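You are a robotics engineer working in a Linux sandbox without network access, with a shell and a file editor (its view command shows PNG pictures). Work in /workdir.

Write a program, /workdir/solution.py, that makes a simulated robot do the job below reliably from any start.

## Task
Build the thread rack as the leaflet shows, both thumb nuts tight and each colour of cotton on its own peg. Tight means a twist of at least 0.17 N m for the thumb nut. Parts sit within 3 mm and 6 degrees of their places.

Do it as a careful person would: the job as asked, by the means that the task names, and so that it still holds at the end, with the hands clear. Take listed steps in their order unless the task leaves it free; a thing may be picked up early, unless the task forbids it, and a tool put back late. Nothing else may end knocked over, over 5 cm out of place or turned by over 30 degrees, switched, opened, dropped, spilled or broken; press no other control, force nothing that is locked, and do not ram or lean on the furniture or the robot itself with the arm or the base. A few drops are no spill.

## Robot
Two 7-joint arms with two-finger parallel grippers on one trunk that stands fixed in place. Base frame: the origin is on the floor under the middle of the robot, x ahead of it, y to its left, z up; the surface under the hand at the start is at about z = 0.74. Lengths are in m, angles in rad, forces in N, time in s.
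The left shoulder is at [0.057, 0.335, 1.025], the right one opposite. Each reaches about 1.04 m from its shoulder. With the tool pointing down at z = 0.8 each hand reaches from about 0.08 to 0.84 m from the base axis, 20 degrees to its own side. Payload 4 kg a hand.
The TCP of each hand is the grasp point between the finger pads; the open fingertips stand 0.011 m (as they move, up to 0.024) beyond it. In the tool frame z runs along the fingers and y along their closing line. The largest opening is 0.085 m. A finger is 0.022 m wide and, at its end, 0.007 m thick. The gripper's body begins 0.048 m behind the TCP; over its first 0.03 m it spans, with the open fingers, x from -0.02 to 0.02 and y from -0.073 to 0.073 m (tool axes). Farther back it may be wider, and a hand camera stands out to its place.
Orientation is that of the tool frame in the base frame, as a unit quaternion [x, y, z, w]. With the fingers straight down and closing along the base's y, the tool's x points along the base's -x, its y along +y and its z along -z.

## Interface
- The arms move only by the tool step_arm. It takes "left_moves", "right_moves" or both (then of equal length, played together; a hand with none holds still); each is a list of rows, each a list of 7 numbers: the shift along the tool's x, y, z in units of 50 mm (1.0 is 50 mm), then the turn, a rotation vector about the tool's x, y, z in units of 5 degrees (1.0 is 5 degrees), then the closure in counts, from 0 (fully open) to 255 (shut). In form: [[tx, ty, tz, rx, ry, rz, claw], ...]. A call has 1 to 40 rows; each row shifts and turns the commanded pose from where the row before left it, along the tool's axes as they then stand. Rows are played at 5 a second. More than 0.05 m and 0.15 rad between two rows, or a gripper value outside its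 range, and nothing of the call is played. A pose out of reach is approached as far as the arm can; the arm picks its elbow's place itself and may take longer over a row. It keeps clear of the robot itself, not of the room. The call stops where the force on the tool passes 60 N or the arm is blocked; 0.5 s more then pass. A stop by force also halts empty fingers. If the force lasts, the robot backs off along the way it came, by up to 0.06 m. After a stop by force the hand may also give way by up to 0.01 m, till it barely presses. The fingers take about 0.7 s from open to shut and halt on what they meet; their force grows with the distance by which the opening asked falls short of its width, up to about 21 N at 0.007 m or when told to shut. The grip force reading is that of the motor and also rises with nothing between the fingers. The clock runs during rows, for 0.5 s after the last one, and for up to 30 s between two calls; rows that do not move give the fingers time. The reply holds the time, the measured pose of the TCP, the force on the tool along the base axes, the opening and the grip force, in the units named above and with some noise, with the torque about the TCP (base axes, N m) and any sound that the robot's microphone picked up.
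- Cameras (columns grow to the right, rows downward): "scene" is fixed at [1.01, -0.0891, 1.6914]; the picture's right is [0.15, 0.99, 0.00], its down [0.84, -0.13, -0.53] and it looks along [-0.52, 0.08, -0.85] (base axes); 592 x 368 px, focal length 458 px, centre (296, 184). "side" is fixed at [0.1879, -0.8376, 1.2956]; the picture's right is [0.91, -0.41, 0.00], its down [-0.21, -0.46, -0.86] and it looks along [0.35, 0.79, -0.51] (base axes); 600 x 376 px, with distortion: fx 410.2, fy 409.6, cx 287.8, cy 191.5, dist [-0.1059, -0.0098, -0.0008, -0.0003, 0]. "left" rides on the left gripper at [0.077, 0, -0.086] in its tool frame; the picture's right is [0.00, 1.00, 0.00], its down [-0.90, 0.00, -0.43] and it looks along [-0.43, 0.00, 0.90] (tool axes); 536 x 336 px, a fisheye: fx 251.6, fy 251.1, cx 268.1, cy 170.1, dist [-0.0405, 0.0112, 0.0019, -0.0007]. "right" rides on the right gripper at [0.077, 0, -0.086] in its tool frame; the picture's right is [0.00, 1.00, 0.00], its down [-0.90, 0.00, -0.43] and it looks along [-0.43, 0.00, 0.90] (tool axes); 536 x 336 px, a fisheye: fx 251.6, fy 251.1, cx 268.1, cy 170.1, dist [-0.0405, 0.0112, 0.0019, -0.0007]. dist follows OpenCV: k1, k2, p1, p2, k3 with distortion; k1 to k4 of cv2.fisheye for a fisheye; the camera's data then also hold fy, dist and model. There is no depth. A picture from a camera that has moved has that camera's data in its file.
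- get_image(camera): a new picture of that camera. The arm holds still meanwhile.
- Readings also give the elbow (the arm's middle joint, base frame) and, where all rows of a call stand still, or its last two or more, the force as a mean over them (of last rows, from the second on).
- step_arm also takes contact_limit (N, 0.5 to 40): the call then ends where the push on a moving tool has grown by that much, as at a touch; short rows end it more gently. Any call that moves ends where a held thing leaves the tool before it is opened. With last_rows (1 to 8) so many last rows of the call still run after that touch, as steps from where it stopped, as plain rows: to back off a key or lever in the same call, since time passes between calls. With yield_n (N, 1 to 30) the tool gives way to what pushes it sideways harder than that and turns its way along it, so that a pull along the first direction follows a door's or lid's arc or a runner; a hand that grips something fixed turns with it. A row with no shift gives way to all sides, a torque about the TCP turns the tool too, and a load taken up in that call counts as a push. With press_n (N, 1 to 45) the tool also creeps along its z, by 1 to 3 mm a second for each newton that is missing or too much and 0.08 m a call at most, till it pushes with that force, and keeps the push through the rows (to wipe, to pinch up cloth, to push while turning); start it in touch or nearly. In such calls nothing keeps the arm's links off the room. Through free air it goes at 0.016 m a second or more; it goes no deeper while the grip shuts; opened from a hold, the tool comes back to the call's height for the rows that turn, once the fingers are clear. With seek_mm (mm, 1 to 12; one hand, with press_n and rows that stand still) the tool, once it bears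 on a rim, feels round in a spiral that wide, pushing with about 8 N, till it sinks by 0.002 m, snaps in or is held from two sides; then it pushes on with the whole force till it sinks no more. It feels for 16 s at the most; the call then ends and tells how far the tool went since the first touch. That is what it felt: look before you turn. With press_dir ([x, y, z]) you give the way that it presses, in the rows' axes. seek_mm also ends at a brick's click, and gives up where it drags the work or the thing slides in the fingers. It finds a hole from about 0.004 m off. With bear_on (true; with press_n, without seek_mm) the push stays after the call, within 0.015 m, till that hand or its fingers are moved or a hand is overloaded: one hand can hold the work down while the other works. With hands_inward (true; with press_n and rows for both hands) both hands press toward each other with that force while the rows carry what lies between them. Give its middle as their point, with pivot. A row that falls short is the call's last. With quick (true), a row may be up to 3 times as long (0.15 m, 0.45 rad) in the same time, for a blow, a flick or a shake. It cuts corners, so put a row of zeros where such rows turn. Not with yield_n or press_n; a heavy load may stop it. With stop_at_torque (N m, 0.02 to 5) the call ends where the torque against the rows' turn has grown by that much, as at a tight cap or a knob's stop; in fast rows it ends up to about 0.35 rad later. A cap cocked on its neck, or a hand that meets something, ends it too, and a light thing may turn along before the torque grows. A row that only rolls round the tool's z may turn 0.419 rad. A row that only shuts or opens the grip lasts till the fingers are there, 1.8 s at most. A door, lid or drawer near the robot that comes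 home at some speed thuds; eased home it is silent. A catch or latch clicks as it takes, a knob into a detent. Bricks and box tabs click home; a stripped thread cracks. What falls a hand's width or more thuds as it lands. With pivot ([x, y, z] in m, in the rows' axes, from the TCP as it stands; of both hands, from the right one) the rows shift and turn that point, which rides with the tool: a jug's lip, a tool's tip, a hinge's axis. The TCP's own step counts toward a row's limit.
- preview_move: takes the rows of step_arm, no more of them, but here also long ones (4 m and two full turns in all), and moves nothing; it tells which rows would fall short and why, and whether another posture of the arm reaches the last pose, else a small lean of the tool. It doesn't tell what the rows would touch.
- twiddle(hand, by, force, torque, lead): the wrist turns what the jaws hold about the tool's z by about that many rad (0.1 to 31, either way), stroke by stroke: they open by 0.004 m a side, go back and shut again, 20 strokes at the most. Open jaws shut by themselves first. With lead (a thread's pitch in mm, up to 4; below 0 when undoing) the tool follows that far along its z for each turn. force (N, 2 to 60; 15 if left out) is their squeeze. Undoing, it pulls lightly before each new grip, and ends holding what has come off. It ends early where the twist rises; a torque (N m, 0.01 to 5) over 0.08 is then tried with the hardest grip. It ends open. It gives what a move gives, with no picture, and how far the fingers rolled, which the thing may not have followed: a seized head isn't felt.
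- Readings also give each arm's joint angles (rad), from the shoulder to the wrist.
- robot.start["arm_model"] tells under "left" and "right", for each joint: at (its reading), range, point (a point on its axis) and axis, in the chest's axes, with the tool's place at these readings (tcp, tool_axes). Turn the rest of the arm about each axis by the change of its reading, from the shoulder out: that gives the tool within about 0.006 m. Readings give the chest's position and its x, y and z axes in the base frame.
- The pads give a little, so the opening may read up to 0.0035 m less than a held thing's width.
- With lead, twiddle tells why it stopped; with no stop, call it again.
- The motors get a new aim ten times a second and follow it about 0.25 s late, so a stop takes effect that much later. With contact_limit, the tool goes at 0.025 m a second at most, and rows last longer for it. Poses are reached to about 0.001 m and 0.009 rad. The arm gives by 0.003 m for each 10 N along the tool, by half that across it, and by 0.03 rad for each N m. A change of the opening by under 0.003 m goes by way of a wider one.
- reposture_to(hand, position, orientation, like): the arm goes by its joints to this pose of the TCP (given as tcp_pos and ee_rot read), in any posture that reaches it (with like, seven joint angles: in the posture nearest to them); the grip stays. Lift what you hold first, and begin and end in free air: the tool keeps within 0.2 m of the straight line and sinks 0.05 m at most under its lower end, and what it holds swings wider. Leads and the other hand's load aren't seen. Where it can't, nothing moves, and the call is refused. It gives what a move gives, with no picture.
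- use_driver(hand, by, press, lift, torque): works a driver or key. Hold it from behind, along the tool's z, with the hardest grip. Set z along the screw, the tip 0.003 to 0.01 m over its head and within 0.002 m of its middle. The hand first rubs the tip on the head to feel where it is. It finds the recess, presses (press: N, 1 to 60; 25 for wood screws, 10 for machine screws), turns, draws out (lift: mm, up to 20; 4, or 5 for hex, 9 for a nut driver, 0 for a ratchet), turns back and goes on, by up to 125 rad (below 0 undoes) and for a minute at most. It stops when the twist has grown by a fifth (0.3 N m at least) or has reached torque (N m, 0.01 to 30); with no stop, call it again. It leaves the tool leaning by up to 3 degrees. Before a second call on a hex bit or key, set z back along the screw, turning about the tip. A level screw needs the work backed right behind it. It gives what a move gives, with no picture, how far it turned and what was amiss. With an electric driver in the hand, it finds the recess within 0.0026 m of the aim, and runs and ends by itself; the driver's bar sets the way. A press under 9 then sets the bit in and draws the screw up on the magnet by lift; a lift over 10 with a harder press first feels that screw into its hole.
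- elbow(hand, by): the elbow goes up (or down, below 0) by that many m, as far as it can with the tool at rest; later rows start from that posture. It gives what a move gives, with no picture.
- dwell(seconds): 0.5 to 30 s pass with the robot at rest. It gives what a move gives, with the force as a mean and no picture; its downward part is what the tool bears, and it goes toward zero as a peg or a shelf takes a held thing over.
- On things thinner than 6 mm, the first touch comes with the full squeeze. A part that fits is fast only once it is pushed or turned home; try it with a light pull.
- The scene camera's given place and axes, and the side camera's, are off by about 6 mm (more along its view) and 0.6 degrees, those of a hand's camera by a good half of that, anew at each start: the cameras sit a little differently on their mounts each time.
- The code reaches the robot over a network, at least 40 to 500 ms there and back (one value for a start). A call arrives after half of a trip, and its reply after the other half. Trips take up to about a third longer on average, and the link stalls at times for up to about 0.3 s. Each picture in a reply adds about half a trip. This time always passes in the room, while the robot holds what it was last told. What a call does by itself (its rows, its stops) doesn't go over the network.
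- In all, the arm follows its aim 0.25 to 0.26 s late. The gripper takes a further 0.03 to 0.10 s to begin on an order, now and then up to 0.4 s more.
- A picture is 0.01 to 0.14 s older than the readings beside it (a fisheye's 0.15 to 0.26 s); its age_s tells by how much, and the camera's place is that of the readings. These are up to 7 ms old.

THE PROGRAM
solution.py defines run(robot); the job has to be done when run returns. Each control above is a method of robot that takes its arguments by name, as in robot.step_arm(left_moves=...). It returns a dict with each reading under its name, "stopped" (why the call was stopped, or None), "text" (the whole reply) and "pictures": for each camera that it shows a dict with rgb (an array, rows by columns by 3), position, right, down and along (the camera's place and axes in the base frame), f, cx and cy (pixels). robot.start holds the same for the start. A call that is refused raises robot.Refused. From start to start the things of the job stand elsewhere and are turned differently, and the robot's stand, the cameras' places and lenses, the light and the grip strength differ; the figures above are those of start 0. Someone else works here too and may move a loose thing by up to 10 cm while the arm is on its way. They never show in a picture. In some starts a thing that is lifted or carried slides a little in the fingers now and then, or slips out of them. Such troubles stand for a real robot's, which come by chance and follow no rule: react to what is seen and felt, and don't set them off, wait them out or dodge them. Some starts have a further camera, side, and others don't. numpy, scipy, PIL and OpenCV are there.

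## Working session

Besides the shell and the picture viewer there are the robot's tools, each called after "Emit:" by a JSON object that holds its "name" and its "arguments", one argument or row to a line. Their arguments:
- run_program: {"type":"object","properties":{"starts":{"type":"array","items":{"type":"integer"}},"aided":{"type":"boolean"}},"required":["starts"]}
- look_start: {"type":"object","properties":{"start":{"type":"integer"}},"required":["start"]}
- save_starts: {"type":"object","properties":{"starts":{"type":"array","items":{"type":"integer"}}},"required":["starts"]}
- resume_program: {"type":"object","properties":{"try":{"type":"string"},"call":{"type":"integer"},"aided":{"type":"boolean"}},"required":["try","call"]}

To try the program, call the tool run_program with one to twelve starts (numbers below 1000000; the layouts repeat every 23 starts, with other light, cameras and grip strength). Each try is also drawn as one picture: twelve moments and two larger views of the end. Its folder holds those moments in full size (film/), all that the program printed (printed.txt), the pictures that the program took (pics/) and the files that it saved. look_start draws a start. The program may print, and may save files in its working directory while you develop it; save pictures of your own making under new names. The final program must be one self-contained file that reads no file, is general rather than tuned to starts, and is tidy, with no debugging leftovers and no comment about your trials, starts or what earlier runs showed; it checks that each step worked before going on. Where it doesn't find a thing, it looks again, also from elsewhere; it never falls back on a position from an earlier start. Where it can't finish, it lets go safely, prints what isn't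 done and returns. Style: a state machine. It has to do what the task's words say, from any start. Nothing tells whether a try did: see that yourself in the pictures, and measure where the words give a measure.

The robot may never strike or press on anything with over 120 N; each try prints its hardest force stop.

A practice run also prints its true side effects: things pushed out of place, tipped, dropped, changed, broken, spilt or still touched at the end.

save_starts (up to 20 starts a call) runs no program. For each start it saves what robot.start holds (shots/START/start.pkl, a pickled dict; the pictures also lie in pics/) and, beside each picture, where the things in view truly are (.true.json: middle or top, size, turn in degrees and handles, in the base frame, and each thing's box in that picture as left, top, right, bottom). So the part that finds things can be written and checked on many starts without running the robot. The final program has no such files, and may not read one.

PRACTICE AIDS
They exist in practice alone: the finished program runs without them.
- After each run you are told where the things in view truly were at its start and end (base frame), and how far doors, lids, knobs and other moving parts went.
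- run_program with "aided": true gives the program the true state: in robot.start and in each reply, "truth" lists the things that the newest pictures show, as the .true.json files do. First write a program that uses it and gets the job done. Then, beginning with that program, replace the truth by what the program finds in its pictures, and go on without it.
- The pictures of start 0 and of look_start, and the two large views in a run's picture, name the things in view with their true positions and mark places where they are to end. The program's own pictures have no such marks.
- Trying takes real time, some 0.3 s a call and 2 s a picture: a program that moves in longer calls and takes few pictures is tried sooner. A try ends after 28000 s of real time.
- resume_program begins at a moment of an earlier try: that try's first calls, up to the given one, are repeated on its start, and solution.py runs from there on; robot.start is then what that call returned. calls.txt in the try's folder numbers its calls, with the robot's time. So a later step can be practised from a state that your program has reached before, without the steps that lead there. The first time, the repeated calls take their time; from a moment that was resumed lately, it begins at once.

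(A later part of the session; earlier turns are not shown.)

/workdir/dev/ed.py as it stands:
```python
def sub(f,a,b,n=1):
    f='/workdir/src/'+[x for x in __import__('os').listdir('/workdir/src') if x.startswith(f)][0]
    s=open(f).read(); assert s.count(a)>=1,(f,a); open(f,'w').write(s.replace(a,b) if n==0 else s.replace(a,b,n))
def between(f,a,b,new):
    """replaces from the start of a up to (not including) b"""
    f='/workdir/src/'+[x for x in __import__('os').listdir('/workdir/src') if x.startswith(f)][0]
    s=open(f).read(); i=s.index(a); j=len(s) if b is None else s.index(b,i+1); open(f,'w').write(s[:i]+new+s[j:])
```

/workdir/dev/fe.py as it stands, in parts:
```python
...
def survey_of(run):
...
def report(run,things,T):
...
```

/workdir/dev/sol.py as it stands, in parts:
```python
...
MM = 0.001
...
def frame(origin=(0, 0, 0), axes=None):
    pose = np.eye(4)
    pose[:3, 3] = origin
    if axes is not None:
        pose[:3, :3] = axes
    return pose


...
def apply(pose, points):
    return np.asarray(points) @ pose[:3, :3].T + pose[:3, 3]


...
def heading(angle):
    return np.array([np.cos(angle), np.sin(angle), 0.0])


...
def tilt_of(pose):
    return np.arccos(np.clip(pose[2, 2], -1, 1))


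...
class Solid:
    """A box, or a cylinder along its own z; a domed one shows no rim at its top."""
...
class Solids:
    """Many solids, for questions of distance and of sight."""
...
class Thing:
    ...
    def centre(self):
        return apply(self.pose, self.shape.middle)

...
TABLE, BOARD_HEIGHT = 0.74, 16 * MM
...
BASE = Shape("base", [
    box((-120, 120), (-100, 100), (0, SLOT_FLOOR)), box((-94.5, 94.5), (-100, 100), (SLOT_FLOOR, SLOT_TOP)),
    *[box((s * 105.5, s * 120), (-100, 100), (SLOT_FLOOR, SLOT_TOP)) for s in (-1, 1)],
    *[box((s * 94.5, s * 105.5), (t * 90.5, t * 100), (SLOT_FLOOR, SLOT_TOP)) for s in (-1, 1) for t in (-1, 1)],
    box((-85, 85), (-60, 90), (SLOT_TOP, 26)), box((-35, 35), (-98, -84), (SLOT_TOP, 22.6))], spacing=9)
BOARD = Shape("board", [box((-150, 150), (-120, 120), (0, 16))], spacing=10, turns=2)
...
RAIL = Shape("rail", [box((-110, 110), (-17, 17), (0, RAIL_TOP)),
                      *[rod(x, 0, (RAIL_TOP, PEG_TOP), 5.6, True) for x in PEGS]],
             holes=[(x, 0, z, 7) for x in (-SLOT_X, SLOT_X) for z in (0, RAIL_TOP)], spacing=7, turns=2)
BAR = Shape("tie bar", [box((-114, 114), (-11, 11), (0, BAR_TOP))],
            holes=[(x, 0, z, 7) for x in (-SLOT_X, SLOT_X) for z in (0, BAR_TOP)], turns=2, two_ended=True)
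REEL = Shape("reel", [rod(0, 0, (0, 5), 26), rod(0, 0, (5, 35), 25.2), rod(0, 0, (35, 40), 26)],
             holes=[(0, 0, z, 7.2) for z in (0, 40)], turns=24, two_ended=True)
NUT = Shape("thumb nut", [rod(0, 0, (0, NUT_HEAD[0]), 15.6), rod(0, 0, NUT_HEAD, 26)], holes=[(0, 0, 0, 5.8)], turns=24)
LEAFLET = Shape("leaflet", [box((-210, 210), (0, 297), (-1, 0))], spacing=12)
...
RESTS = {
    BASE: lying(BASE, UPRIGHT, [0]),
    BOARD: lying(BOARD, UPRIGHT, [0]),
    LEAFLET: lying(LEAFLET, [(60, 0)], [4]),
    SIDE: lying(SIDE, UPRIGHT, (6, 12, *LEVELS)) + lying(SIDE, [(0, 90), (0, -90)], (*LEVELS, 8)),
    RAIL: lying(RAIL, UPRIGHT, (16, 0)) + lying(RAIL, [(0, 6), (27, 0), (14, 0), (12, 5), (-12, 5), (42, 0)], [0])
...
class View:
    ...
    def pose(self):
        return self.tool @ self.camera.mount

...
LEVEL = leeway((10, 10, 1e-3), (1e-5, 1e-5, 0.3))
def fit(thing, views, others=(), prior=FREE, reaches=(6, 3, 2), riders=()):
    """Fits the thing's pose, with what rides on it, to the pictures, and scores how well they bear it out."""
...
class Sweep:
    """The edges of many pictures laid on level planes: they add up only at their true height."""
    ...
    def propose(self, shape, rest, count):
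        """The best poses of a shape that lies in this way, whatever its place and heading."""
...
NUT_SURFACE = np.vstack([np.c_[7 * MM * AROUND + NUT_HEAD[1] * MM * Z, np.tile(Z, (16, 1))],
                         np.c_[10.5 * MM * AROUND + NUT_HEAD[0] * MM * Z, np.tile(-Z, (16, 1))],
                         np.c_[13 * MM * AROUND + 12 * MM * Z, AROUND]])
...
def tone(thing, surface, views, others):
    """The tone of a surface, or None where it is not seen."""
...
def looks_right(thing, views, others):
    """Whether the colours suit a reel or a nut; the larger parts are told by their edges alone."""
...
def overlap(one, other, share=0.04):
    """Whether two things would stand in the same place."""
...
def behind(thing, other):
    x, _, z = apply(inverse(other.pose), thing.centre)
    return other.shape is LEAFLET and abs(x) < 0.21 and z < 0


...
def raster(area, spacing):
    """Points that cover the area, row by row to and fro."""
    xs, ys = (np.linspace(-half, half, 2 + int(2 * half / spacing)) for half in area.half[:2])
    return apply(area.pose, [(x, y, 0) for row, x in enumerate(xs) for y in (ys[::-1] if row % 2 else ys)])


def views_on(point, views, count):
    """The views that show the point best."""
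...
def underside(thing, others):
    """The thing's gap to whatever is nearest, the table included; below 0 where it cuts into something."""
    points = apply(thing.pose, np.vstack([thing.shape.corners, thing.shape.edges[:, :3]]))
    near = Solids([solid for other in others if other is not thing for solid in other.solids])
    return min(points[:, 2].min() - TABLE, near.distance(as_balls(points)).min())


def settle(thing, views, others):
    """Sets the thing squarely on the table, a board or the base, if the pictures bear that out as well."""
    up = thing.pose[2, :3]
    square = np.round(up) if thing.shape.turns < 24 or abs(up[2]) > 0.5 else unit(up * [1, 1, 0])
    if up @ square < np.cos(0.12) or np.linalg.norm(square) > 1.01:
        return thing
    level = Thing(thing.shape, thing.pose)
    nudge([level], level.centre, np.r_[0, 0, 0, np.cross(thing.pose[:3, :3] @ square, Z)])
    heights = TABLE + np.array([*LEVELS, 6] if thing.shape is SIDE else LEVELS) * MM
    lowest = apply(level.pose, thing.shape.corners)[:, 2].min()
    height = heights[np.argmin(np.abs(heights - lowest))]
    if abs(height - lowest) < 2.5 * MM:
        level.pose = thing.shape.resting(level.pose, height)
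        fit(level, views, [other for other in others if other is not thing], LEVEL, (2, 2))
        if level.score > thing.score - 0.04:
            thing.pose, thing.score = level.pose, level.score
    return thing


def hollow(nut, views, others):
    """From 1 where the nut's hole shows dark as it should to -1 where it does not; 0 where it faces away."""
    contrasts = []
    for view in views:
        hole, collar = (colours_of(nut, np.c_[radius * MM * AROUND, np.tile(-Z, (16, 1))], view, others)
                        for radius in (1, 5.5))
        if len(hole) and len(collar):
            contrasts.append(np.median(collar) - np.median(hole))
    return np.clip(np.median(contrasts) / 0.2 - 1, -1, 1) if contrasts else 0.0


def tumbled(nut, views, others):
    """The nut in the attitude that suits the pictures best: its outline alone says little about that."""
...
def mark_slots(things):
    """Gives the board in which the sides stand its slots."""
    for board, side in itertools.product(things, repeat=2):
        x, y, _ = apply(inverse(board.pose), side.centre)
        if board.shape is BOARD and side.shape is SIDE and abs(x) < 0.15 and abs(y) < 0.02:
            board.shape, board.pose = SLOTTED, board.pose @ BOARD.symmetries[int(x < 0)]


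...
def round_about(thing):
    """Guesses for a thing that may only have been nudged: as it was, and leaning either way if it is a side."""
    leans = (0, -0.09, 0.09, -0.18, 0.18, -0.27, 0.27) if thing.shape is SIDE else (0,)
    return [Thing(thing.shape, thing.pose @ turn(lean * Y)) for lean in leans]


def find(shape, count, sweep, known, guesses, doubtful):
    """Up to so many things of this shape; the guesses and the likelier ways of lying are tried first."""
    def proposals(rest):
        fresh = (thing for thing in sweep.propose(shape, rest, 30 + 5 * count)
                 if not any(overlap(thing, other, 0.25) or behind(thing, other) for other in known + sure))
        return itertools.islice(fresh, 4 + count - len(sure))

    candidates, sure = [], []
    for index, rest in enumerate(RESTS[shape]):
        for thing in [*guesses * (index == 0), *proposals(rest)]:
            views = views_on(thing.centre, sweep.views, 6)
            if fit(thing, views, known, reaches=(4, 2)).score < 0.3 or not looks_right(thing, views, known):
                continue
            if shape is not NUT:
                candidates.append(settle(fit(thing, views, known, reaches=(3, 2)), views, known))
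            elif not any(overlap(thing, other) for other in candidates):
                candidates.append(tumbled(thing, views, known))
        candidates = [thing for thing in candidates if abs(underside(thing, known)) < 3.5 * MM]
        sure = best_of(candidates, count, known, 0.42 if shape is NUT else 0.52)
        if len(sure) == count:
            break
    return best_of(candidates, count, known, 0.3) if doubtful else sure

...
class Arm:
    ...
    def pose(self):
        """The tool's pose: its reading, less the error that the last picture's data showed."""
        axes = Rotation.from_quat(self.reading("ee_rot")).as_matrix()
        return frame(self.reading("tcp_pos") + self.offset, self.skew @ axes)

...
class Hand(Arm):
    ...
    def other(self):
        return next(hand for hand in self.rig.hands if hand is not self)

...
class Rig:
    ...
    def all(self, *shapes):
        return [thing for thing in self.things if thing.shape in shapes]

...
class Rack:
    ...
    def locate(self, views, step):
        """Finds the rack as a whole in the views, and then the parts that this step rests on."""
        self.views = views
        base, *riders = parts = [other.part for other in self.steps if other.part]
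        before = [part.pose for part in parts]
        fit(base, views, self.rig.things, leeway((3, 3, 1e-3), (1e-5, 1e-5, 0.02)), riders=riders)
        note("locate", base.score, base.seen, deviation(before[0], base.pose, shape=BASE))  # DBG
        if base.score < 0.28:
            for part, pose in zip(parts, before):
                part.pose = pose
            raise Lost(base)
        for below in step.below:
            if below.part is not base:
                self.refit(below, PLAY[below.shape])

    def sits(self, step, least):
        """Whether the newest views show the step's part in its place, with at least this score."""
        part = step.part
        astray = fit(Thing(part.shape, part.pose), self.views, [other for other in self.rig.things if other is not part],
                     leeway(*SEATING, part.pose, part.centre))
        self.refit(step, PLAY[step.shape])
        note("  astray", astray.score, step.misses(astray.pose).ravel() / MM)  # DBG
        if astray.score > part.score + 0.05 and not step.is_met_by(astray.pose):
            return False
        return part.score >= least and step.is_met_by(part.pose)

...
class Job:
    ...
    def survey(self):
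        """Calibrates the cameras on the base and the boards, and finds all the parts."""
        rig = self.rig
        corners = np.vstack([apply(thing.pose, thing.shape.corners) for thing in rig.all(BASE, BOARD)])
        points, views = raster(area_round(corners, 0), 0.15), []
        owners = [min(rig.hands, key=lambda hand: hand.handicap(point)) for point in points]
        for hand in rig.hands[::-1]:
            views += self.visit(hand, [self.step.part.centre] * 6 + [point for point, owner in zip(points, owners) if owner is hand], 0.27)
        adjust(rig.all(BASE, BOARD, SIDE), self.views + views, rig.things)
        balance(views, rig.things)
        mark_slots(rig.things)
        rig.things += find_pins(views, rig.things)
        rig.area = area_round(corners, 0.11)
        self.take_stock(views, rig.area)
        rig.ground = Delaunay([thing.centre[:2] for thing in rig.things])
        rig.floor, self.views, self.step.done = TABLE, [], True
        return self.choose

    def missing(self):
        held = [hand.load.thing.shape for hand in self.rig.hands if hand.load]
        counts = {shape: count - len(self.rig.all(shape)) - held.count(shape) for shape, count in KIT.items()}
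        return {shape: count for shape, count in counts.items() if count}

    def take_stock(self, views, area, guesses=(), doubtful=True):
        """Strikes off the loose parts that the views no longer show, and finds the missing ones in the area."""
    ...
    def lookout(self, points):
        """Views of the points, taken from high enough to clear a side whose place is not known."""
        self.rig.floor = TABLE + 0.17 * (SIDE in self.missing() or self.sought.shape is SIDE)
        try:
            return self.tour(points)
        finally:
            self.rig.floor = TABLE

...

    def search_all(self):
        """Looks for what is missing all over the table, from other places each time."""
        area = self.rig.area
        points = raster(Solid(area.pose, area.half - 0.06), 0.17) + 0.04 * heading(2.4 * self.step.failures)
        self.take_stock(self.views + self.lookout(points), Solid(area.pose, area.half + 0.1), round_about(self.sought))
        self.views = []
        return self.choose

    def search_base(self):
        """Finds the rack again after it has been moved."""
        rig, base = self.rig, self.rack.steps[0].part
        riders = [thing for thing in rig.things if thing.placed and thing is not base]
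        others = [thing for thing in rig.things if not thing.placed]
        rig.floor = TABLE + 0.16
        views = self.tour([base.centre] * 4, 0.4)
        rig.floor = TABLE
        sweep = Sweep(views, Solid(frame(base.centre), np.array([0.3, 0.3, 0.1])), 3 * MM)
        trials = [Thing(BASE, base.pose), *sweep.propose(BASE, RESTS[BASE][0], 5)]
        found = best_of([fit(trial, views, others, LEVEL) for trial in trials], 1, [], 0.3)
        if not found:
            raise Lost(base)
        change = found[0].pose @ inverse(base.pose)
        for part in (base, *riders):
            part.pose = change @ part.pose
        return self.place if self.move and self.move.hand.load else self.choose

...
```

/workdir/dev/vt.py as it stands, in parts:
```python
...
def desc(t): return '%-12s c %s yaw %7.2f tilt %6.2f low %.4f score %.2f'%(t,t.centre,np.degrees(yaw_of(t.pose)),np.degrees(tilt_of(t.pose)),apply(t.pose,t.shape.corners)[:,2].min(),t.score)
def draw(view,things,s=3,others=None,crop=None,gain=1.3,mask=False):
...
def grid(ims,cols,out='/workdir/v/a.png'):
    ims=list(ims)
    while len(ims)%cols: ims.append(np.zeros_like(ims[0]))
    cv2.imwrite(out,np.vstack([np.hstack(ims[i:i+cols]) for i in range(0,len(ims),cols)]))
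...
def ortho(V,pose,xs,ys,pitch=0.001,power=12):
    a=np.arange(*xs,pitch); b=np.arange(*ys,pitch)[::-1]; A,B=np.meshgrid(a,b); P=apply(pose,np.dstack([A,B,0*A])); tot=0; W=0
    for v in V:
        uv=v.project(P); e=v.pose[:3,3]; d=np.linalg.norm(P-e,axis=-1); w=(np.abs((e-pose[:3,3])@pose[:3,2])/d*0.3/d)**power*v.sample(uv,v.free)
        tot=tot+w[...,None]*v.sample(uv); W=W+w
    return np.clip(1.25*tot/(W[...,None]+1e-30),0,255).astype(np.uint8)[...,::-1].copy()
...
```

```bash
cd /workdir && cat build.py dev/logwrap.py dev/logs.py dev/vt.py dev/sm.py | head -260
```

```text
import sys,glob,re,pickle
# build.py [test file] [--log] [--nosol] [--resume=RUN:CALL:STATE] : concatenates src into solution.py
args=[a for a in sys.argv[1:] if not a.startswith('--')]
full=''.join(open(f).read() for f in sorted(glob.glob('/workdir/src/*.py')))
wrap=open('/workdir/dev/logwrap.py').read()
open('/workdir/dev/sol.py','w').write(full+wrap)
src=full if '--log' in sys.argv else ''.join(l for l in full.splitlines(True) if not l.rstrip().endswith('# DBG'))
for a in args: src+='\n'+open(a).read()
opt=dict(a[2:].split('=',1) for a in sys.argv if a.startswith('--') and '=' in a)
if '--log' in sys.argv: src+=wrap+'\nCAP,REAL,SKIP=%s,%s,%r\n'%(opt.get('cap',2600),opt.get('real',4500),[k for k in opt.get('skip','').split(',') if k])+('PATIENCE=%s\n'%opt['patience'] if 'patience' in opt else '')
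for a in sys.argv:
    if a.startswith('--resume='):
        run,call,state=a[9:].split(':'); f=open(glob.glob(f'/workdir/runs/{run}*/states.pkl')[0],'rb')
        while True:
            c,s,n,b=pickle.load(f)
            if c==int(call) and s==state: break
        src+=f'\nRESUME={(s,b)!r}\n'
if '--nosol' not in sys.argv: open('/workdir/solution.py','w').write(src.rstrip('\n')+'\n')
compile(src,'solution.py','exec')


def snapshot(job, state):
    import pickle, io
    class P(pickle.Pickler):
        def persistent_id(self, o):
            if isinstance(o, Shape): return ('shape', o.name)
            if o is job.rig.robot: return ('robot', '')
            if isinstance(o, View): return ('view', '')
    b = io.BytesIO(); reply = job.rig.reply
    job.rig.reply = {k: v for k, v in reply.items() if k not in ('pictures', 'truth')}
    P(b).dump(job); job.rig.reply = reply
    with open('states.pkl', 'ab') as f: pickle.dump((CLOCK[1], state.__name__, job.step and job.step.name, b.getvalue()), f)
    import time
    note('==', state.__name__, job.step and job.step.name, 'cpu %.0f' % time.process_time())
Job.snapshot = snapshot


def restore(blob, robot):
    import pickle, io
    shapes = {s.name: s for s in globals().values() if isinstance(s, Shape)}
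    class U(pickle.Unpickler):
        def persistent_load(self, pid): return shapes[pid[1]] if pid[0] == 'shape' else robot if pid[0] == 'robot' else None
        def find_class(self, module, name):
            return globals()[name] if name in globals() and isinstance(globals()[name], type) and not module.startswith(('numpy', 'scipy')) else super().find_class(module, name)
    job = U(io.BytesIO(blob)).load(); job.views = []; job.rack.views = []
    return job


_run = run
def run(robot):
    import pickle, time, sys, types
    if __name__ not in sys.modules or getattr(sys.modules[__name__], 'Job', None) is not Job:
        m = types.ModuleType(__name__); m.__dict__.update(globals()); sys.modules[__name__] = m
    began = time.time()
    class Cap(BaseException): pass
    class Spy:
        Refused = robot.Refused
        start = robot.start
        def __getattr__(self, name):
            def call(**kw):
                t = time.time(); CLOCK[1] += 1
                if CLOCK[0] > CAP or t - began > REAL: raise Cap()
                try:
                    r = getattr(robot, name)(**kw)
                except robot.Refused as e:
                    pickle.dump((name, kw, {'refused': str(e)}, 0), f); f.flush()
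                    raise
                CLOCK[0] = r.get('time_s', CLOCK[0]); CLOCK[2] += name == 'get_image'
                pickle.dump((name, kw, r, time.time() - t), f); f.flush()
                return r
            return call
    with open('log.pkl', 'wb') as f:
        pickle.dump(('start', {}, robot.start, 0), f)
        try:
            if 'RESUME' in globals():
                job = restore(RESUME[1], Spy()); job.rig.reply = {**job.rig.reply, **robot.start}
                job.run(getattr(job, RESUME[0]))
            else:
                job = Job(Spy()); job.rack.steps = [s for s in job.rack.steps if not any(k in s.name for k in SKIP)]; job.run()
        except Cap:
            print('CAP', CLOCK)
        note('real', time.time() - began, 'began', time.strftime('%H:%M:%S', time.gmtime(began)))
import pickle,glob
def log(run):
    p=glob.glob(f'/workdir/runs/{run}*/log.pkl')[0]; out=[]
    with open(p,'rb') as f:
        while True:
            try: out.append(pickle.load(f))
            except EOFError: return out
def views_of(run,cams=None):
    import sol
    cams=cams or {'left':sol.Camera(),'right':sol.Camera()}; V=[]; last=None
    for name,kw,r,dt in log(run):
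        if name=='get_image':
            h=kw['camera']
            if h in cams: V.append(sol.View(r['pictures'][h],cams[h],last[h+'_opening'])); V[-1].hand=h; V[-1].truth=r.get('truth')
        elif 'time_s' in r: last=r
    return cams,V
def states(run):
    out=[]
    with open(glob.glob(f'/workdir/runs/{run}*/states.pkl')[0],'rb') as f:
        while True:
            try: out.append(pickle.load(f))
            except EOFError: return out
def job_at(run,call,robot=None):
    """the job as it was at the last state change at or before this call"""
    import sol
    return sol.restore([s for s in states(run) if s[0]<=call][-1][3],robot)
def view_at(L,job,call):
    import sol
    n,kw,r,_=L[call]; h=kw['camera']; last=[x[2] for x in L[:call] if h+'_opening' in x[2]][-1]
    return sol.View(r['pictures'][h],[x for x in job.rig.hands if x.name==h][0].camera,last[h+'_opening'])
import sys,glob,json,time; sys.path.insert(0,'/workdir/dev'); sys.path.insert(0,'/workdir')
from sol import *
import sol
from cam import load
from truth import things as true_things
np.set_printoptions(precision=4,suppress=True,linewidth=200)
def from_truth(t):
    n=t['name']; sh=BASE if 'base' in n else SIDE if 'side' in n else BAR if 'bar' in n else REEL
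    p=level_frame([*t['centre'][:2],t['foot_top_z'][0]],np.radians(t['yaw']))
    return Thing(sh,p,colour=n.split()[0] if sh is REEL else '')
def desc(t): return '%-12s c %s yaw %7.2f tilt %6.2f low %.4f score %.2f'%(t,t.centre,np.degrees(yaw_of(t.pose)),np.degrees(tilt_of(t.pose)),apply(t.pose,t.shape.corners)[:,2].min(),t.score)
def draw(view,things,s=3,others=None,crop=None,gain=1.3,mask=False):
    im=np.clip(view.rgb[...,::-1]*float(gain),0,255).astype(np.uint8)
    if mask: im[view.free==0]=im[view.free==0]//2+np.uint8([60,0,0])
    im=cv2.resize(im,None,fx=s,fy=s,interpolation=cv2.INTER_CUBIC)
    for t in things:
        for tr in traces_of(t,[view],things if others is None else others,2):
            for p,q in zip((tr.pixels+0.5)*s-0.5,np.max(tr.strength*np.exp(-.5*(tr.offsets/.8)**2),axis=1)):
                cv2.circle(im,(int(p[0]*16),int(p[1]*16)),int(16*max(1,s/3)),(0,255,0) if q>0.4 else (0,0,255),-1,cv2.LINE_AA,4)
    if crop is not None:
        c,r=crop; uv=(view.project(np.array(c))+0.5)*s; r=int(r*s); im=cv2.getRectSubPix(im,(2*r,2*r),tuple(float(x) for x in uv))
    return im
def grid(ims,cols,out='/workdir/v/a.png'):
    ims=list(ims)
    while len(ims)%cols: ims.append(np.zeros_like(ims[0]))
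    cv2.imwrite(out,np.vstack([np.hstack(ims[i:i+cols]) for i in range(0,len(ims),cols)]))
def edge_report(pairs,others,minn=8):
    from collections import defaultdict
    D=defaultdict(list)
    for t,views in pairs:
      for tr in traces_of(t,views,others,4):
        loc=apply(inverse(t.pose),tr.points)/MM; pull=tr.pull@t.pose[:3,:3]*MM
        k=np.argmax(tr.strength*np.exp(-.5*(tr.offsets/2.5)**2),1); i=np.arange(len(k)); off=tr.offsets[i,k]; st=tr.strength[i,k]
        E=t.shape.edges
        for p,g,o,s in zip(loc,pull,off,st):
            j=np.argmin(np.linalg.norm(E[:,:3]/MM-p,axis=1))
            if s<0.4 or np.linalg.norm(E[j,:3]/MM-p)>0.01: continue
            ax=np.argmax(np.abs(E[j,3:6]))
            if abs(E[j,3+ax])<0.9999: continue
            D[tuple('*' if a==ax else round(float(p[a]),1) for a in range(3))].append((*g,o))
    for key in sorted(D,key=str):
        A=np.array(D[key])
        if len(A)<minn: continue
        w=np.ones(len(A))
        for it in range(8):
            x=np.linalg.solve((A[:,:3].T*w)@A[:,:3]+np.eye(3)*0.3,(A[:,:3].T*w)@A[:,3]); r=A[:,3]-A[:,:3]@x; w=1/(1+(r/0.5)**2)
        print(key,len(A),x.round(2),round(float(np.median(abs(r))),2))
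SHAPES={s.name:s for s in (SLOTTED,PINS,BASE,BOARD,LEAFLET,SIDE,RAIL,BAR,REEL,NUT)}
def cached(s):
    import pickle
    c,V,F=pickle.load(open(f'/workdir/dev/cache/{s}.pkl','rb')); return c,V,[Thing(SHAPES[n],p) for n,p in F]
def ortho(V,pose,xs,ys,pitch=0.001,power=12):
    a=np.arange(*xs,pitch); b=np.arange(*ys,pitch)[::-1]; A,B=np.meshgrid(a,b); P=apply(pose,np.dstack([A,B,0*A])); tot=0; W=0
    for v in V:
        uv=v.project(P); e=v.pose[:3,3]; d=np.linalg.norm(P-e,axis=-1); w=(np.abs((e-pose[:3,3])@pose[:3,2])/d*0.3/d)**power*v.sample(uv,v.free)
        tot=tot+w[...,None]*v.sample(uv); W=W+w
    return np.clip(1.25*tot/(W[...,None]+1e-30),0,255).astype(np.uint8)[...,::-1].copy()
def cached_all(s):
    import pickle
    c,V,_=cached(s); K=[Thing(SHAPES[n],p) for n,p in pickle.load(open(f'/workdir/dev/cache/{s}_all.pkl','rb'))]; tt=true_things(s)
    for t in K:
        if t.shape is REEL:
            x=min(tt,key=lambda x:np.linalg.norm(np.array(x['centre'])-t.centre)); t.colour=x['name'].split()[0] if np.linalg.norm(np.array(x['centre'])-t.centre)<.01 else 'none'
    return c,V,K
def round_report(pairs,minn=10):
    from collections import defaultdict
    D=defaultdict(list)
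    for t,views,others in pairs:
      sh=t.shape; rods=[(s.pose[0,3]/MM,s.pose[1,3]/MM) for s in sh.solids if s.round]+([(-100,0),(100,0)] if sh in (RAIL,BAR) else [])
      for tr in traces_of(t,views,others,3):
        loc=apply(inverse(t.pose),tr.points)/MM; pull=tr.pull@t.pose[:3,:3]*MM
        k=np.argmax(tr.strength*np.exp(-.5*(tr.offsets/1.5)**2),1); i=np.arange(len(k)); off=tr.offsets[i,k]; st=tr.strength[i,k]
        for p,g,o,s in zip(loc,pull,off,st):
            c=min(rods,key=lambda c:np.hypot(p[0]-c[0],p[1]-c[1])); d=np.r_[p[:2]-c,0]; r=np.linalg.norm(d)
            if s<0.5 or r>(14 if sh.turns==24 else 4): continue
            rim=np.linalg.norm(sh.edges[:,:3]/MM-p,axis=1).min()<0.01
            D[(round(c[0],1),round(c[1],1),round(2*r,1),round(p[2],1) if rim else -1)].append((2*0.5*g@d/r,g[0],g[1],g[2],o))
    for key in sorted(D):
        A=np.array(D[key])
        if len(A)<minn: continue
        w=np.ones(len(A))
        for it in range(8):
            x=np.linalg.solve((A[:,:4].T*w)@A[:,:4]+np.eye(4)*0.3,(A[:,:4].T*w)@A[:,4]); r=A[:,4]-A[:,:4]@x; w=1/(1+(r/0.5)**2)
        print('  ',tuple(map(float,key)),len(A),'d_dia %.2f dx %.2f dy %.2f dz %.2f'%(2*x[0],*x[1:]),round(float(np.median(abs(r))),2))
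import sys,glob,re,collections
for d in sorted(glob.glob('/workdir/runs/%s*'%sys.argv[1])):
    L=open(d+'/notes.txt').read().split('\n'); P=collections.OrderedDict(); 
    for l in L:
        m=re.search(r'== (\w+) (.*) cpu',l)
        if m:
            e=P.setdefault(m[2],dict(t=float(l.split()[0]),p=0,s=0,h=0)); e['s']+=m[1]=='stop_over'
        if 'PECK' in l: e['p']+=1
        if 'HOME' in l: e['h']+=1
    print(d.split('/')[-1],' '.join('%s@%d:%d%s%s'%(k.replace(' reel','').replace(' thumb','').replace(' ','_'),e['t'],e['p'],'s'*e['s'],'h'*(e['h']-1)) for k,e in P.items()), [l for l in L if 'cpu' in l][-1].split()[-1]+'cpu')
```

```bash
cd /workdir/dev && cat > e3.py <<'EOF'
from ed import *
sub('34','''    """The thing's gap to whatever is nearest, the table included; below 0 where it cuts into something."""
    points = apply(thing.pose, np.vstack([thing.shape.corners, thing.shape.edges[:, :3]]))
    near = Solids([solid for other in others if other is not thing for solid in other.solids])''','''    """The thing's gap to whatever could bear it, the table included; below 0 where it cuts into something."""
    points = apply(thing.pose, np.vstack([thing.shape.corners, thing.shape.edges[:, :3]]))
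    near = Solids([solid for other in others if other is not thing and other.shape is not LEAFLET for solid in other.solids])''')
sub('34','''        candidates = [thing for thing in candidates if abs(underside(thing, known)) < 3.5 * MM]''','''        candidates = [thing for thing in candidates if abs(underside(thing, known)) < 3.5 * MM
                      and not any(behind(thing, other) for other in known)]''')
sub('34','''    return other.shape is LEAFLET and abs(x) < 0.21 and z < 0''','''    return other.shape is LEAFLET and abs(x) < 0.21 and z < 5 * MM''')
EOF
python3 e3.py && cd .. && python3 build.py --nosol && cd dev && timeout 500 python3 fe.py 018_start9 018_start10 --redo 2>&1 | head -20
```

```text
17s 018_start9 13 nuts [(0.52, 0), (0.48, 0)] rails [0.77, 0.75, 0.63] minreel 0.39 []
14s 018_start10 13 nuts [(0.61, 0)] rails [0.86, 0.84, 0.66] minreel 0.59 []
```

```bash
cd /workdir/dev && cat q16.py | head -40; cat > c1.py <<'EOF'
from fe import *
job,V,T=survey_of('018_start10')
rig=job.rig
for t in rig.things:
    if t.shape in (NUT,BOARD,BASE): print(desc(t))
a=rig.area
im=ortho(V,a.pose@frame((0,0,TABLE+0.012-a.pose[2,3])),(-a.half[0]-.03,a.half[0]+.03),(-a.half[1]-.03,a.half[1]+.03),0.001)
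cv2.imwrite('/workdir/v/a.png',im); print(im.shape,a.pose,a.half)
EOF
python3 c1.py | head -20; grep -n "found\|TROUBLE" ../runs/018_start10/notes.txt | cut -c1-200 | head -20
```

```text
from fake import *
def setup(s):
    c,V,K=cached_all(s); rig=fake_rig(s); rig.things=K
    for h in rig.hands: h.reposture(h.stance(1.35*np.sign(h.shoulder[1]),.36,1.15))
    for t in rig.all(NUT):
        if tilt_of(t.pose)>3: t.pose=NUT.resting(t.pose,TABLE)
    rig.area=area_round(np.vstack([apply(t.pose,t.shape.corners) for t in rig.all(BASE,BOARD)]),.05)
    rig.ground=Delaunay([t.centre[:2] for t in K]); return rig
if __name__=='__main__':
  t0=time.time(); print([(s.name,len(grips_of(s).costs)) for s in (REEL,NUT,RAIL,BAR,SIDE)],time.time()-t0)
  for s in map(int,sys.argv[1:]):
    rig=setup(s); S=leaflet_steps(); S[0].part=rig.all(BASE)[0]; out=[]; T0=time.time()
    for st in S[1:]:
        for k in range(4):
            t0=time.time(); m=plan(rig,[t for t in rig.all(st.shape) if not t.placed and t.colour==st.colour],st.goal)
            if m is None: out.append(st.name+' NONE'); break
            out.append('%s %s %.1f p%.0f%s%s'%(st.name.replace(' reel',''),m.hand.name[0],m.cost,np.degrees(np.pi-tilt_of(m.grasp)),' (%.1fs)'%(time.time()-t0) if time.time()-t0>1 else '','' if m.stop is None else ' via%s t%.0f'%(m.stop[:3,3].round(2),np.degrees(tilt_of(m.stop)))))
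            if m.stop is None: m.thing.pose=st.goal; m.thing.placed=True; st.part=m.thing; break
            m.thing.pose=m.stop
        if st.part is None: st.part=Thing(st.shape,st.goal)
    print(s,'%.0fs'%(time.time()-T0),' | '.join(out))
base         c [ 0.515  -0.3594  0.753 ] yaw  -86.09 tilt   0.00 low 0.7400 score 0.55
board        c [ 0.4955 -0.0954  0.748 ] yaw    0.04 tilt   0.00 low 0.7400 score 0.53
board        c [ 0.4888 -0.6396  0.748 ] yaw  173.22 tilt   0.00 low 0.7400 score 0.49
thumb nut    c [ 0.6637 -0.4334  0.7487] yaw   88.64 tilt   0.00 low 0.7400 score 0.61
(602, 1082, 3) [[ 0.0242 -0.9997  0.      0.4965]
 [ 0.9997  0.0242  0.     -0.3723]
 [ 0.      0.      1.      0.76  ]
 [ 0.      0.      0.      1.    ]] [0.5106 0.2705 0.1   ]
6: 198.8 c107 p50 found rail 3 [(0.86, [493, -640, 775], 0), (0.84, [429, -632, 775], 0), (0.66, [326, -564, 765], 32)]
7: 198.8 c107 p50 found tie bar 1 [(0.83, [550, -95, 761], 0)]
8: 198.8 c107 p50 found reel 12 [(0.71, [626, -174, 776], 0), (0.7, [419, 53, 761], 2), (0.67, [310, -105, 760], 0), (0.67, [475, 48, 760], 0), (0.66, [417, -74, 776], 0), (0.66, [352, -255, 759], 0),
9: 198.8 c107 p50 found thumb nut 2 [(0.61, [663, -433, 748], 0)]
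```

View /workdir/v/a.png

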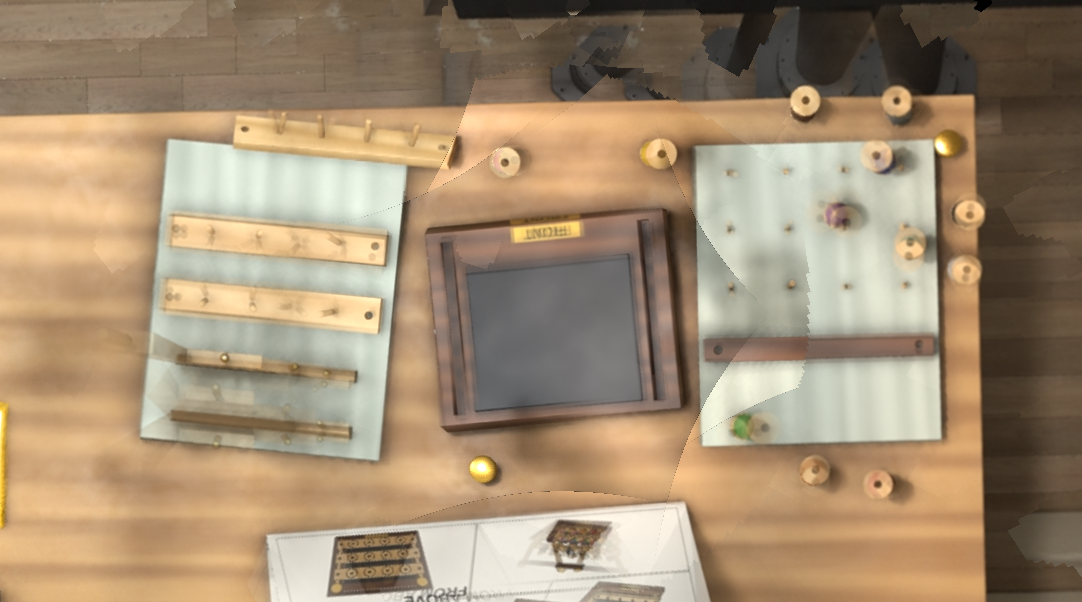

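```bash
cd /workdir/dev && cat > c2.py <<'EOF'
from fe import *
job,V,T=survey_of('018_start10')
rig=job.rig; a=rig.area
p=apply(a.pose,np.array([-a.half[0]-.03+0.948,a.half[1]+.03-0.143,0])); p[2]=TABLE; print(p)
known=[t for t in rig.things if t.shape is not NUT]
sw=Sweep(V,a)
for k,rest in enumerate(RESTS[NUT][:4]):
    P=sw.propose(NUT,rest,60); print(k,[(i,round(np.linalg.norm((t.centre-p)[:2])/MM)) for i,t in enumerate(P) if np.linalg.norm((t.centre-p)[:2])<.015])
t=Thing(NUT,frame(p)); vs=views_on(t.centre,V,6); fit(t,vs,known,reaches=(4,2)); print(desc(t),looks_right(t,vs,known),tone(t,NUT_SURFACE,vs,known),underside(t,known),[round(np.linalg.norm(v.pose[:3,3]-p),2) for v in vs])
t=tumbled(t,vs,known); print(desc(t),underside(t,known))
grid([draw(v,[t],4,known,(t.centre,40)) for v in vs],3)
EOF
python3 c2.py | head -20
```

```text
[0.3489 0.0388 0.74  ]
0 [(1, 1)]
1 [(0, 2)]
2 [(4, 4)]
3 [(2, 8), (3, 7)]
thumb nut    c [0.3485 0.0399 0.7457] yaw   -0.17 tilt   7.20 low 0.7362 score 0.50 True [-0.7468  0.2384 -0.503 ] -0.003811013903221472 [np.float64(0.29), np.float64(0.36), np.float64(0.53), np.float64(0.59)]
thumb nut    c [0.3488 0.0397 0.7462] yaw   -0.25 tilt   5.61 low 0.7368 score 0.51 -0.003176568002141167
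```

View /workdir/v/a.png

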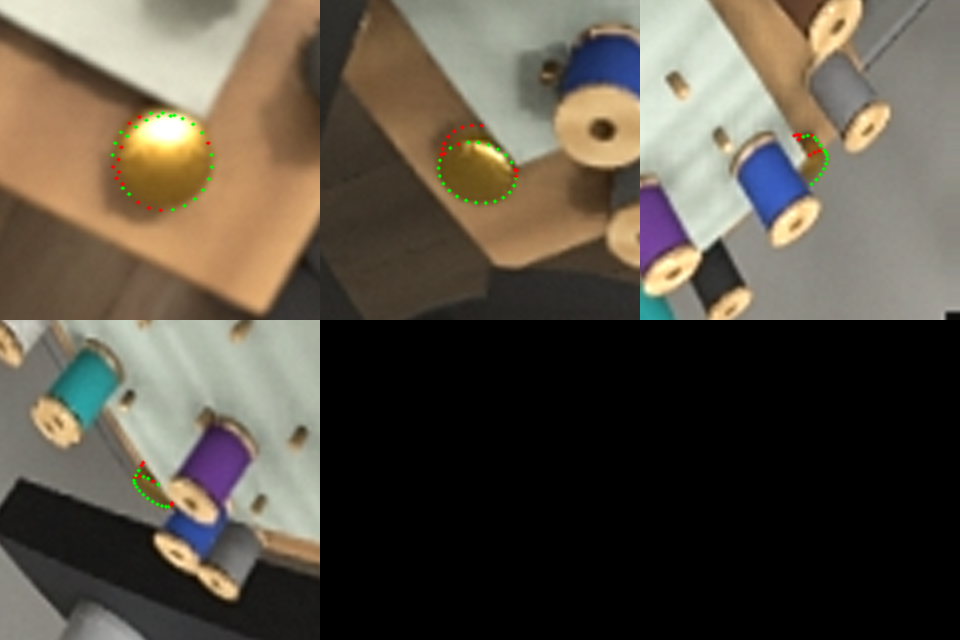

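```bash
cd /workdir/dev && cat > e4.py <<'EOF'
from ed import *
sub('34','if up @ square < np.cos(0.12) or','if up @ square < np.cos(0.2) or')
sub('34','if abs(height - lowest) < 2.5 * MM:','if abs(height - lowest) < 4.5 * MM:')
sub('34','''def hollow(''','''def is_doubtful(thing, views):
    """Whether a loose thing lies askew, suits the pictures poorly or has hardly been seen from near by."""
    near = [view for view in views_on(thing.centre, views, 3) if np.linalg.norm(view.pose[:3, 3] - thing.centre) < 0.4]
    return thing.score < 0.5 or len(near) < 3 or abs(np.sin(2 * tilt_of(thing.pose))) > 0.02


def hollow(''')
sub('80','''        rig.ground = Delaunay([thing.centre[:2] for thing in rig.things])
        rig.floor, self.views, self.step.done = TABLE, [], True
        return self.choose
''','''        self.views = views
        return self.look_closer

    def look_closer(self):
        """Looks again at the doubtful parts, and all over the table if any are missing."""
        rig = self.rig
        doubtful = [thing for thing in rig.all(RAIL, BAR, REEL, NUT) if is_doubtful(thing, self.views)]
        points = [thing.centre for thing in doubtful for _ in range(2)] + list(self.all_over() if self.missing() else [])
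        if points:
            views = self.views + self.lookout(points)
            rig.things = [thing for thing in rig.things if thing not in doubtful]
            for reel in rig.all(REEL):
                reel.colour = ""
            self.take_stock(views, Solid(rig.area.pose, rig.area.half + 0.03), doubtful)
        rig.ground = Delaunay([thing.centre[:2] for thing in rig.things])
        rig.floor, self.views, self.step.done = TABLE, [], True
        return self.choose

    def all_over(self):
        """Points that cover the table, other ones each time."""
        area = self.rig.area
        return raster(Solid(area.pose, area.half - 0.06), 0.17) + 0.04 * heading(2.4 * self.step.failures)
''')
between('80','    def search_all(self):','    def search_base','''    def search_all(self):
        """Looks for what is missing all over the table."""
        area = self.rig.area
        self.take_stock(self.views + self.lookout(self.all_over()), Solid(area.pose, area.half + 0.1), round_about(self.sought))
        self.views = []
        return self.choose

''')
EOF
python3 e4.py && cd .. && python3 build.py --nosol && cd dev && cat > c3.py <<'EOF'
from fe import *
for run in sys.argv[1:]:
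    job,V,T=survey_of(run); t0=time.time()
    job.rig.things=[t for t in job.rig.things if t.shape not in (REEL,NUT,RAIL,BAR)]; mark_slots(job.rig.things); job.take_stock(V,job.rig.area)
    report(run,job.rig.things,T)
    print('    doubtful',[(str(t),round(t.score,2),int(np.degrees(tilt_of(t.pose)))) for t in job.rig.all(RAIL,BAR,REEL,NUT) if is_doubtful(t,V)],flush=True)
    pickle.dump([(t.shape.name,t.pose,t.colour) for t in job.rig.things],open('/workdir/dev/cache/th_%d.pkl'%int(run.split('start')[1]),'wb'))
EOF
(timeout 550 python3 c3.py 017_start{0,1,3,7} 018_start{2,4,5,9} > /tmp/a.txt 2>&1 & timeout 550 python3 c3.py 018_start{10,11,13,14,15,16,20,22} > /tmp/b.txt 2>&1; wait); cat /tmp/a.txt /tmp/b.txt | cut -c1-330 | head -40
```

```text
017_start0 13 nuts [(0.53, 0), (0.37, 3)] rails [0.86, 0.85, 0.82] minreel 0.52 []
    doubtful [('black reel', 0.67, 1), ('thumb nut', 0.37, 3)]
017_start1 13 nuts [(0.63, 0), (0.59, 0)] rails [0.82, 0.75, 0.72] minreel 0.53 []
    doubtful [('rail', 0.82, 6)]
017_start3 13 nuts [(0.66, 0), (0.58, 0)] rails [0.86, 0.81, 0.76] minreel 0.55 []
    doubtful [('teal reel', 0.66, 2), ('black reel', 0.65, 1)]
017_start7 13 nuts [(0.59, 0), (0.58, 0)] rails [0.87, 0.86, 0.82] minreel 0.59 []
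    doubtful []
018_start2 13 nuts [(0.63, 2), (0.61, 0)] rails [0.82, 0.81, 0.75] minreel 0.59 []
    doubtful [('grey reel', 0.63, 2), ('thumb nut', 0.63, 2)]
018_start4 13 nuts [(0.51, 132), (0.43, 0)] rails [0.75, 0.72, 0.71] minreel 0.57 []
    doubtful [('red reel', 0.63, 1), ('thumb nut', 0.51, 132), ('thumb nut', 0.43, 0)]
018_start5 13 nuts [(0.67, 179), (0.63, 0)] rails [0.8, 0.78, 0.77] minreel 0.57 []
    doubtful []
018_start9 13 nuts [(0.52, 0), (0.48, 0)] rails [0.77, 0.75, 0.63] minreel 0.39 []
    doubtful [('rail', 0.63, 31), ('black reel', 0.67, 2), ('brown reel', 0.63, 1), ('blue reel', 0.59, 2), ('pink reel', 0.49, 0), ('yellow reel', 0.49, 90), ('grey reel', 0.39, 90), ('thumb nut', 0.48, 0)]
018_start10 13 nuts [(0.61, 0)] rails [0.86, 0.84, 0.66] minreel 0.59 []
    doubtful [('rail', 0.66, 32), ('black reel', 0.7, 2)]
018_start11 13 nuts [(0.65, 0), (0.6, 179)] rails [0.84, 0.84, 0.82] minreel 0.61 []
    doubtful [('grey reel', 0.68, 2), ('green reel', 0.68, 1), ('teal reel', 0.67, 1), ('yellow reel', 0.67, 1)]
018_start13 13 nuts [(0.72, 0), (0.59, 0)] rails [0.81, 0.78, 0.77] minreel 0.56 []
    doubtful [('red reel', 0.75, 1), ('blue reel', 0.68, 0), ('teal reel', 0.67, 1), ('grey reel', 0.65, 2)]
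018_start14 13 nuts [(0.51, 0), (0.47, 0)] rails [0.79, 0.75, 0.75] minreel 0.48 []
    doubtful [('black reel', 0.63, 2), ('teal reel', 0.61, 3), ('orange reel', 0.58, 3), ('brown reel', 0.57, 3), ('blue reel', 0.57, 2), ('pink reel', 0.49, 0), ('yellow reel', 0.48, 0), ('thumb nut', 0.47, 0)]
018_start15 13 nuts [(0.7, 0), (0.54, 11)] rails [0.83, 0.8, 0.8] minreel 0.57 []
    doubtful [('green reel', 0.72, 1), ('grey reel', 0.68, 2), ('purple reel', 0.66, 2), ('thumb nut', 0.54, 11)]
018_start16 13 nuts [(0.71, 0), (0.66, 0)] rails [0.82, 0.82, 0.81] minreel 0.58 []
    doubtful [('tie bar', 0.79, 6)]
018_start20 13 nuts [(0.58, 0), (0.5, 0)] rails [0.77, 0.77, 0.7] minreel 0.55 []
    doubtful [('black reel', 0.64, 0), ('yellow reel', 0.6, 2), ('grey reel', 0.56, 2)]
018_start22 13 nuts [(0.63, 0), (0.51, 0)] rails [0.8, 0.79, 0.74] minreel 0.56 []
    doubtful [('rail', 0.74, 28), ('purple reel', 0.58, 57)]
```

```bash
cd /workdir/dev && python3 - <<'EOF'
from ed import *
sub('34','abs(np.sin(2 * tilt_of(thing.pose))) > 0.02','abs(np.sin(2 * tilt_of(thing.pose))) * thing.shape.size > 4 * MM')
EOF
cd .. && python3 build.py --nosol && cd dev && cat > c2.py <<'EOF'
from fe import *
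job,V,T=survey_of('018_start10')
rig=job.rig; a=rig.area
p=np.array([0.3489,0.0388,0.74])
known=[t for t in rig.things if t.shape is not NUT]
sw=Sweep(V,a)
for k,rest in enumerate(RESTS[NUT][:4]):
    for t in sw.propose(NUT,rest,60):
        if np.linalg.norm((t.centre-p)[:2])<.015:
            vs=views_on(t.centre,V,6); fit(t,vs,known,reaches=(4,2)); print(k,desc(t),looks_right(t,vs,known))
            t=tumbled(t,vs,known); print('   ',desc(t),underside(t,known),[str(o) for o in known if overlap(t,o)],hollow(t,vs,known))
            l=Thing(NUT,frame(np.r_[t.centre[:2],TABLE])); fit(l,vs,known,LEVEL,(2,2)); print('   ',desc(l),underside(l,known),[str(o) for o in known if overlap(l,o)])
EOF
python3 c2.py | head -20
```

```text
0 thumb nut    c [0.3484 0.0399 0.7457] yaw   88.63 tilt   7.15 low 0.7362 score 0.50 True
    thumb nut    c [0.3474 0.0396 0.7455] yaw   88.74 tilt   7.15 low 0.7360 score 0.51 -0.004041185649313106 [] 0.0
    thumb nut    c [0.3495 0.0383 0.7486] yaw    0.00 tilt   0.00 low 0.7400 score 0.45 -4.6715673551744885e-09 []
1 thumb nut    c [0.349  0.0387 0.7584] yaw   87.75 tilt  12.59 low 0.7483 score 0.28 False
    thumb nut    c [0.3496 0.0393 0.762 ] yaw -125.68 tilt  72.24 low 0.7493 score 0.32 0.0006975200472482262 [] 0.0
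    thumb nut    c [0.3495 0.0384 0.7486] yaw    0.00 tilt   0.00 low 0.7400 score 0.45 -4.823561550182376e-09 []
2 thumb nut    c [0.3562 0.0357 0.77  ] yaw   89.23 tilt  23.33 low 0.7589 score 0.28 False
    thumb nut    c [0.3503 0.0373 0.7608] yaw -174.47 tilt  18.91 low 0.7502 score 0.30 0.0006483603880718785 [] 0.0
    thumb nut    c [0.3495 0.0383 0.7486] yaw    0.00 tilt   0.00 low 0.7400 score 0.45 -4.7591411922454085e-09 []
3 thumb nut    c [0.3493 0.0364 0.7504] yaw   84.00 tilt 148.28 low 0.7363 score 0.29 True
    thumb nut    c [0.3472 0.0397 0.7453] yaw   86.07 tilt   9.23 low 0.7355 score 0.51 -0.004489692072011775 [] 0.0
    thumb nut    c [0.3495 0.0383 0.7486] yaw    0.00 tilt   0.00 low 0.7400 score 0.44 -4.665204555998059e-09 []
3 thumb nut    c [0.3476 0.0403 0.7504] yaw   88.46 tilt 172.26 low 0.7401 score 0.33 True
    thumb nut    c [0.3471 0.04   0.745 ] yaw  -89.96 tilt  11.09 low 0.7350 score 0.49 -0.005035433325444871 [] 0.0
    thumb nut    c [0.3495 0.0383 0.7486] yaw    0.00 tilt   0.00 low 0.7400 score 0.44 -4.6748460658108115e-09 []
```

```bash
cd /workdir/dev && python3 - <<'EOF'
from ed import *
sub('34','if level.score > thing.score - 0.04:','if level.score > thing.score - 0.04 - 0.015 * max(height - lowest, 0) / MM:')
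EOF
cd .. && python3 build.py --nosol && cd dev && timeout 300 python3 c3.py 018_start10 018_start15 018_start4| cut -c1-300 | head; timeout 250 python3 b10.py "018_start16:top rail" "018_start16:middle rail" | cut -c1-220 | head -40
```

```text
018_start10 13 nuts [(0.61, 0), (0.45, 0)] rails [0.86, 0.84, 0.66] minreel 0.59 []
    doubtful [('rail', 0.66, 32), ('thumb nut', 0.45, 0)]
018_start15 13 nuts [(0.7, 0), (0.54, 11)] rails [0.83, 0.8, 0.8] minreel 0.57 []
    doubtful [('thumb nut', 0.54, 11)]
018_start4 13 nuts [(0.51, 132), (0.43, 0)] rails [0.75, 0.72, 0.71] minreel 0.57 []
    doubtful [('thumb nut', 0.51, 132), ('thumb nut', 0.43, 0)]
018_start16 rail         c [ 0.9236 -0.1208  0.775 ] yaw  -51.27 tilt   0.00 low 0.7560 score 0.82 goal [0.733 0.145 0.838]
   near [('board', 0)]
    left reach 190 free 10 [5.8] [45, 60]
    left reach 698 free 150 [1.2] [0, 15, 30, 45]
    right reach 0 free 0 [] []
    right reach 4 free 4 [6.9] [30]
018_start16 rail         c [ 0.9236 -0.1208  0.775 ] yaw  -51.27 tilt   0.00 low 0.7560 score 0.82 goal [0.699 0.106 0.81 ]
   near [('board', 0)]
    left reach 190 free 10 [5.8] [45, 60]
    left reach 662 free 150 [1.2] [0, 15, 30, 45]
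    right reach 0 free 0 [] []
    right reach 6 free 6 [6.9] [15, 30]
018_start16 rail         c [ 0.8727 -0.1613  0.775 ] yaw  -51.29 tilt   0.00 low 0.7560 score 0.81 goal [0.699 0.106 0.81 ]
   near [('board', 0)]
    left reach 246 free 46 [4.5] [30, 45, 60]
    left reach 662 free 150 [1.2] [0, 15, 30, 45]
    right reach 4 free 4 [7.1] [30]
    right reach 6 free 6 [6.9] [15, 30]
```

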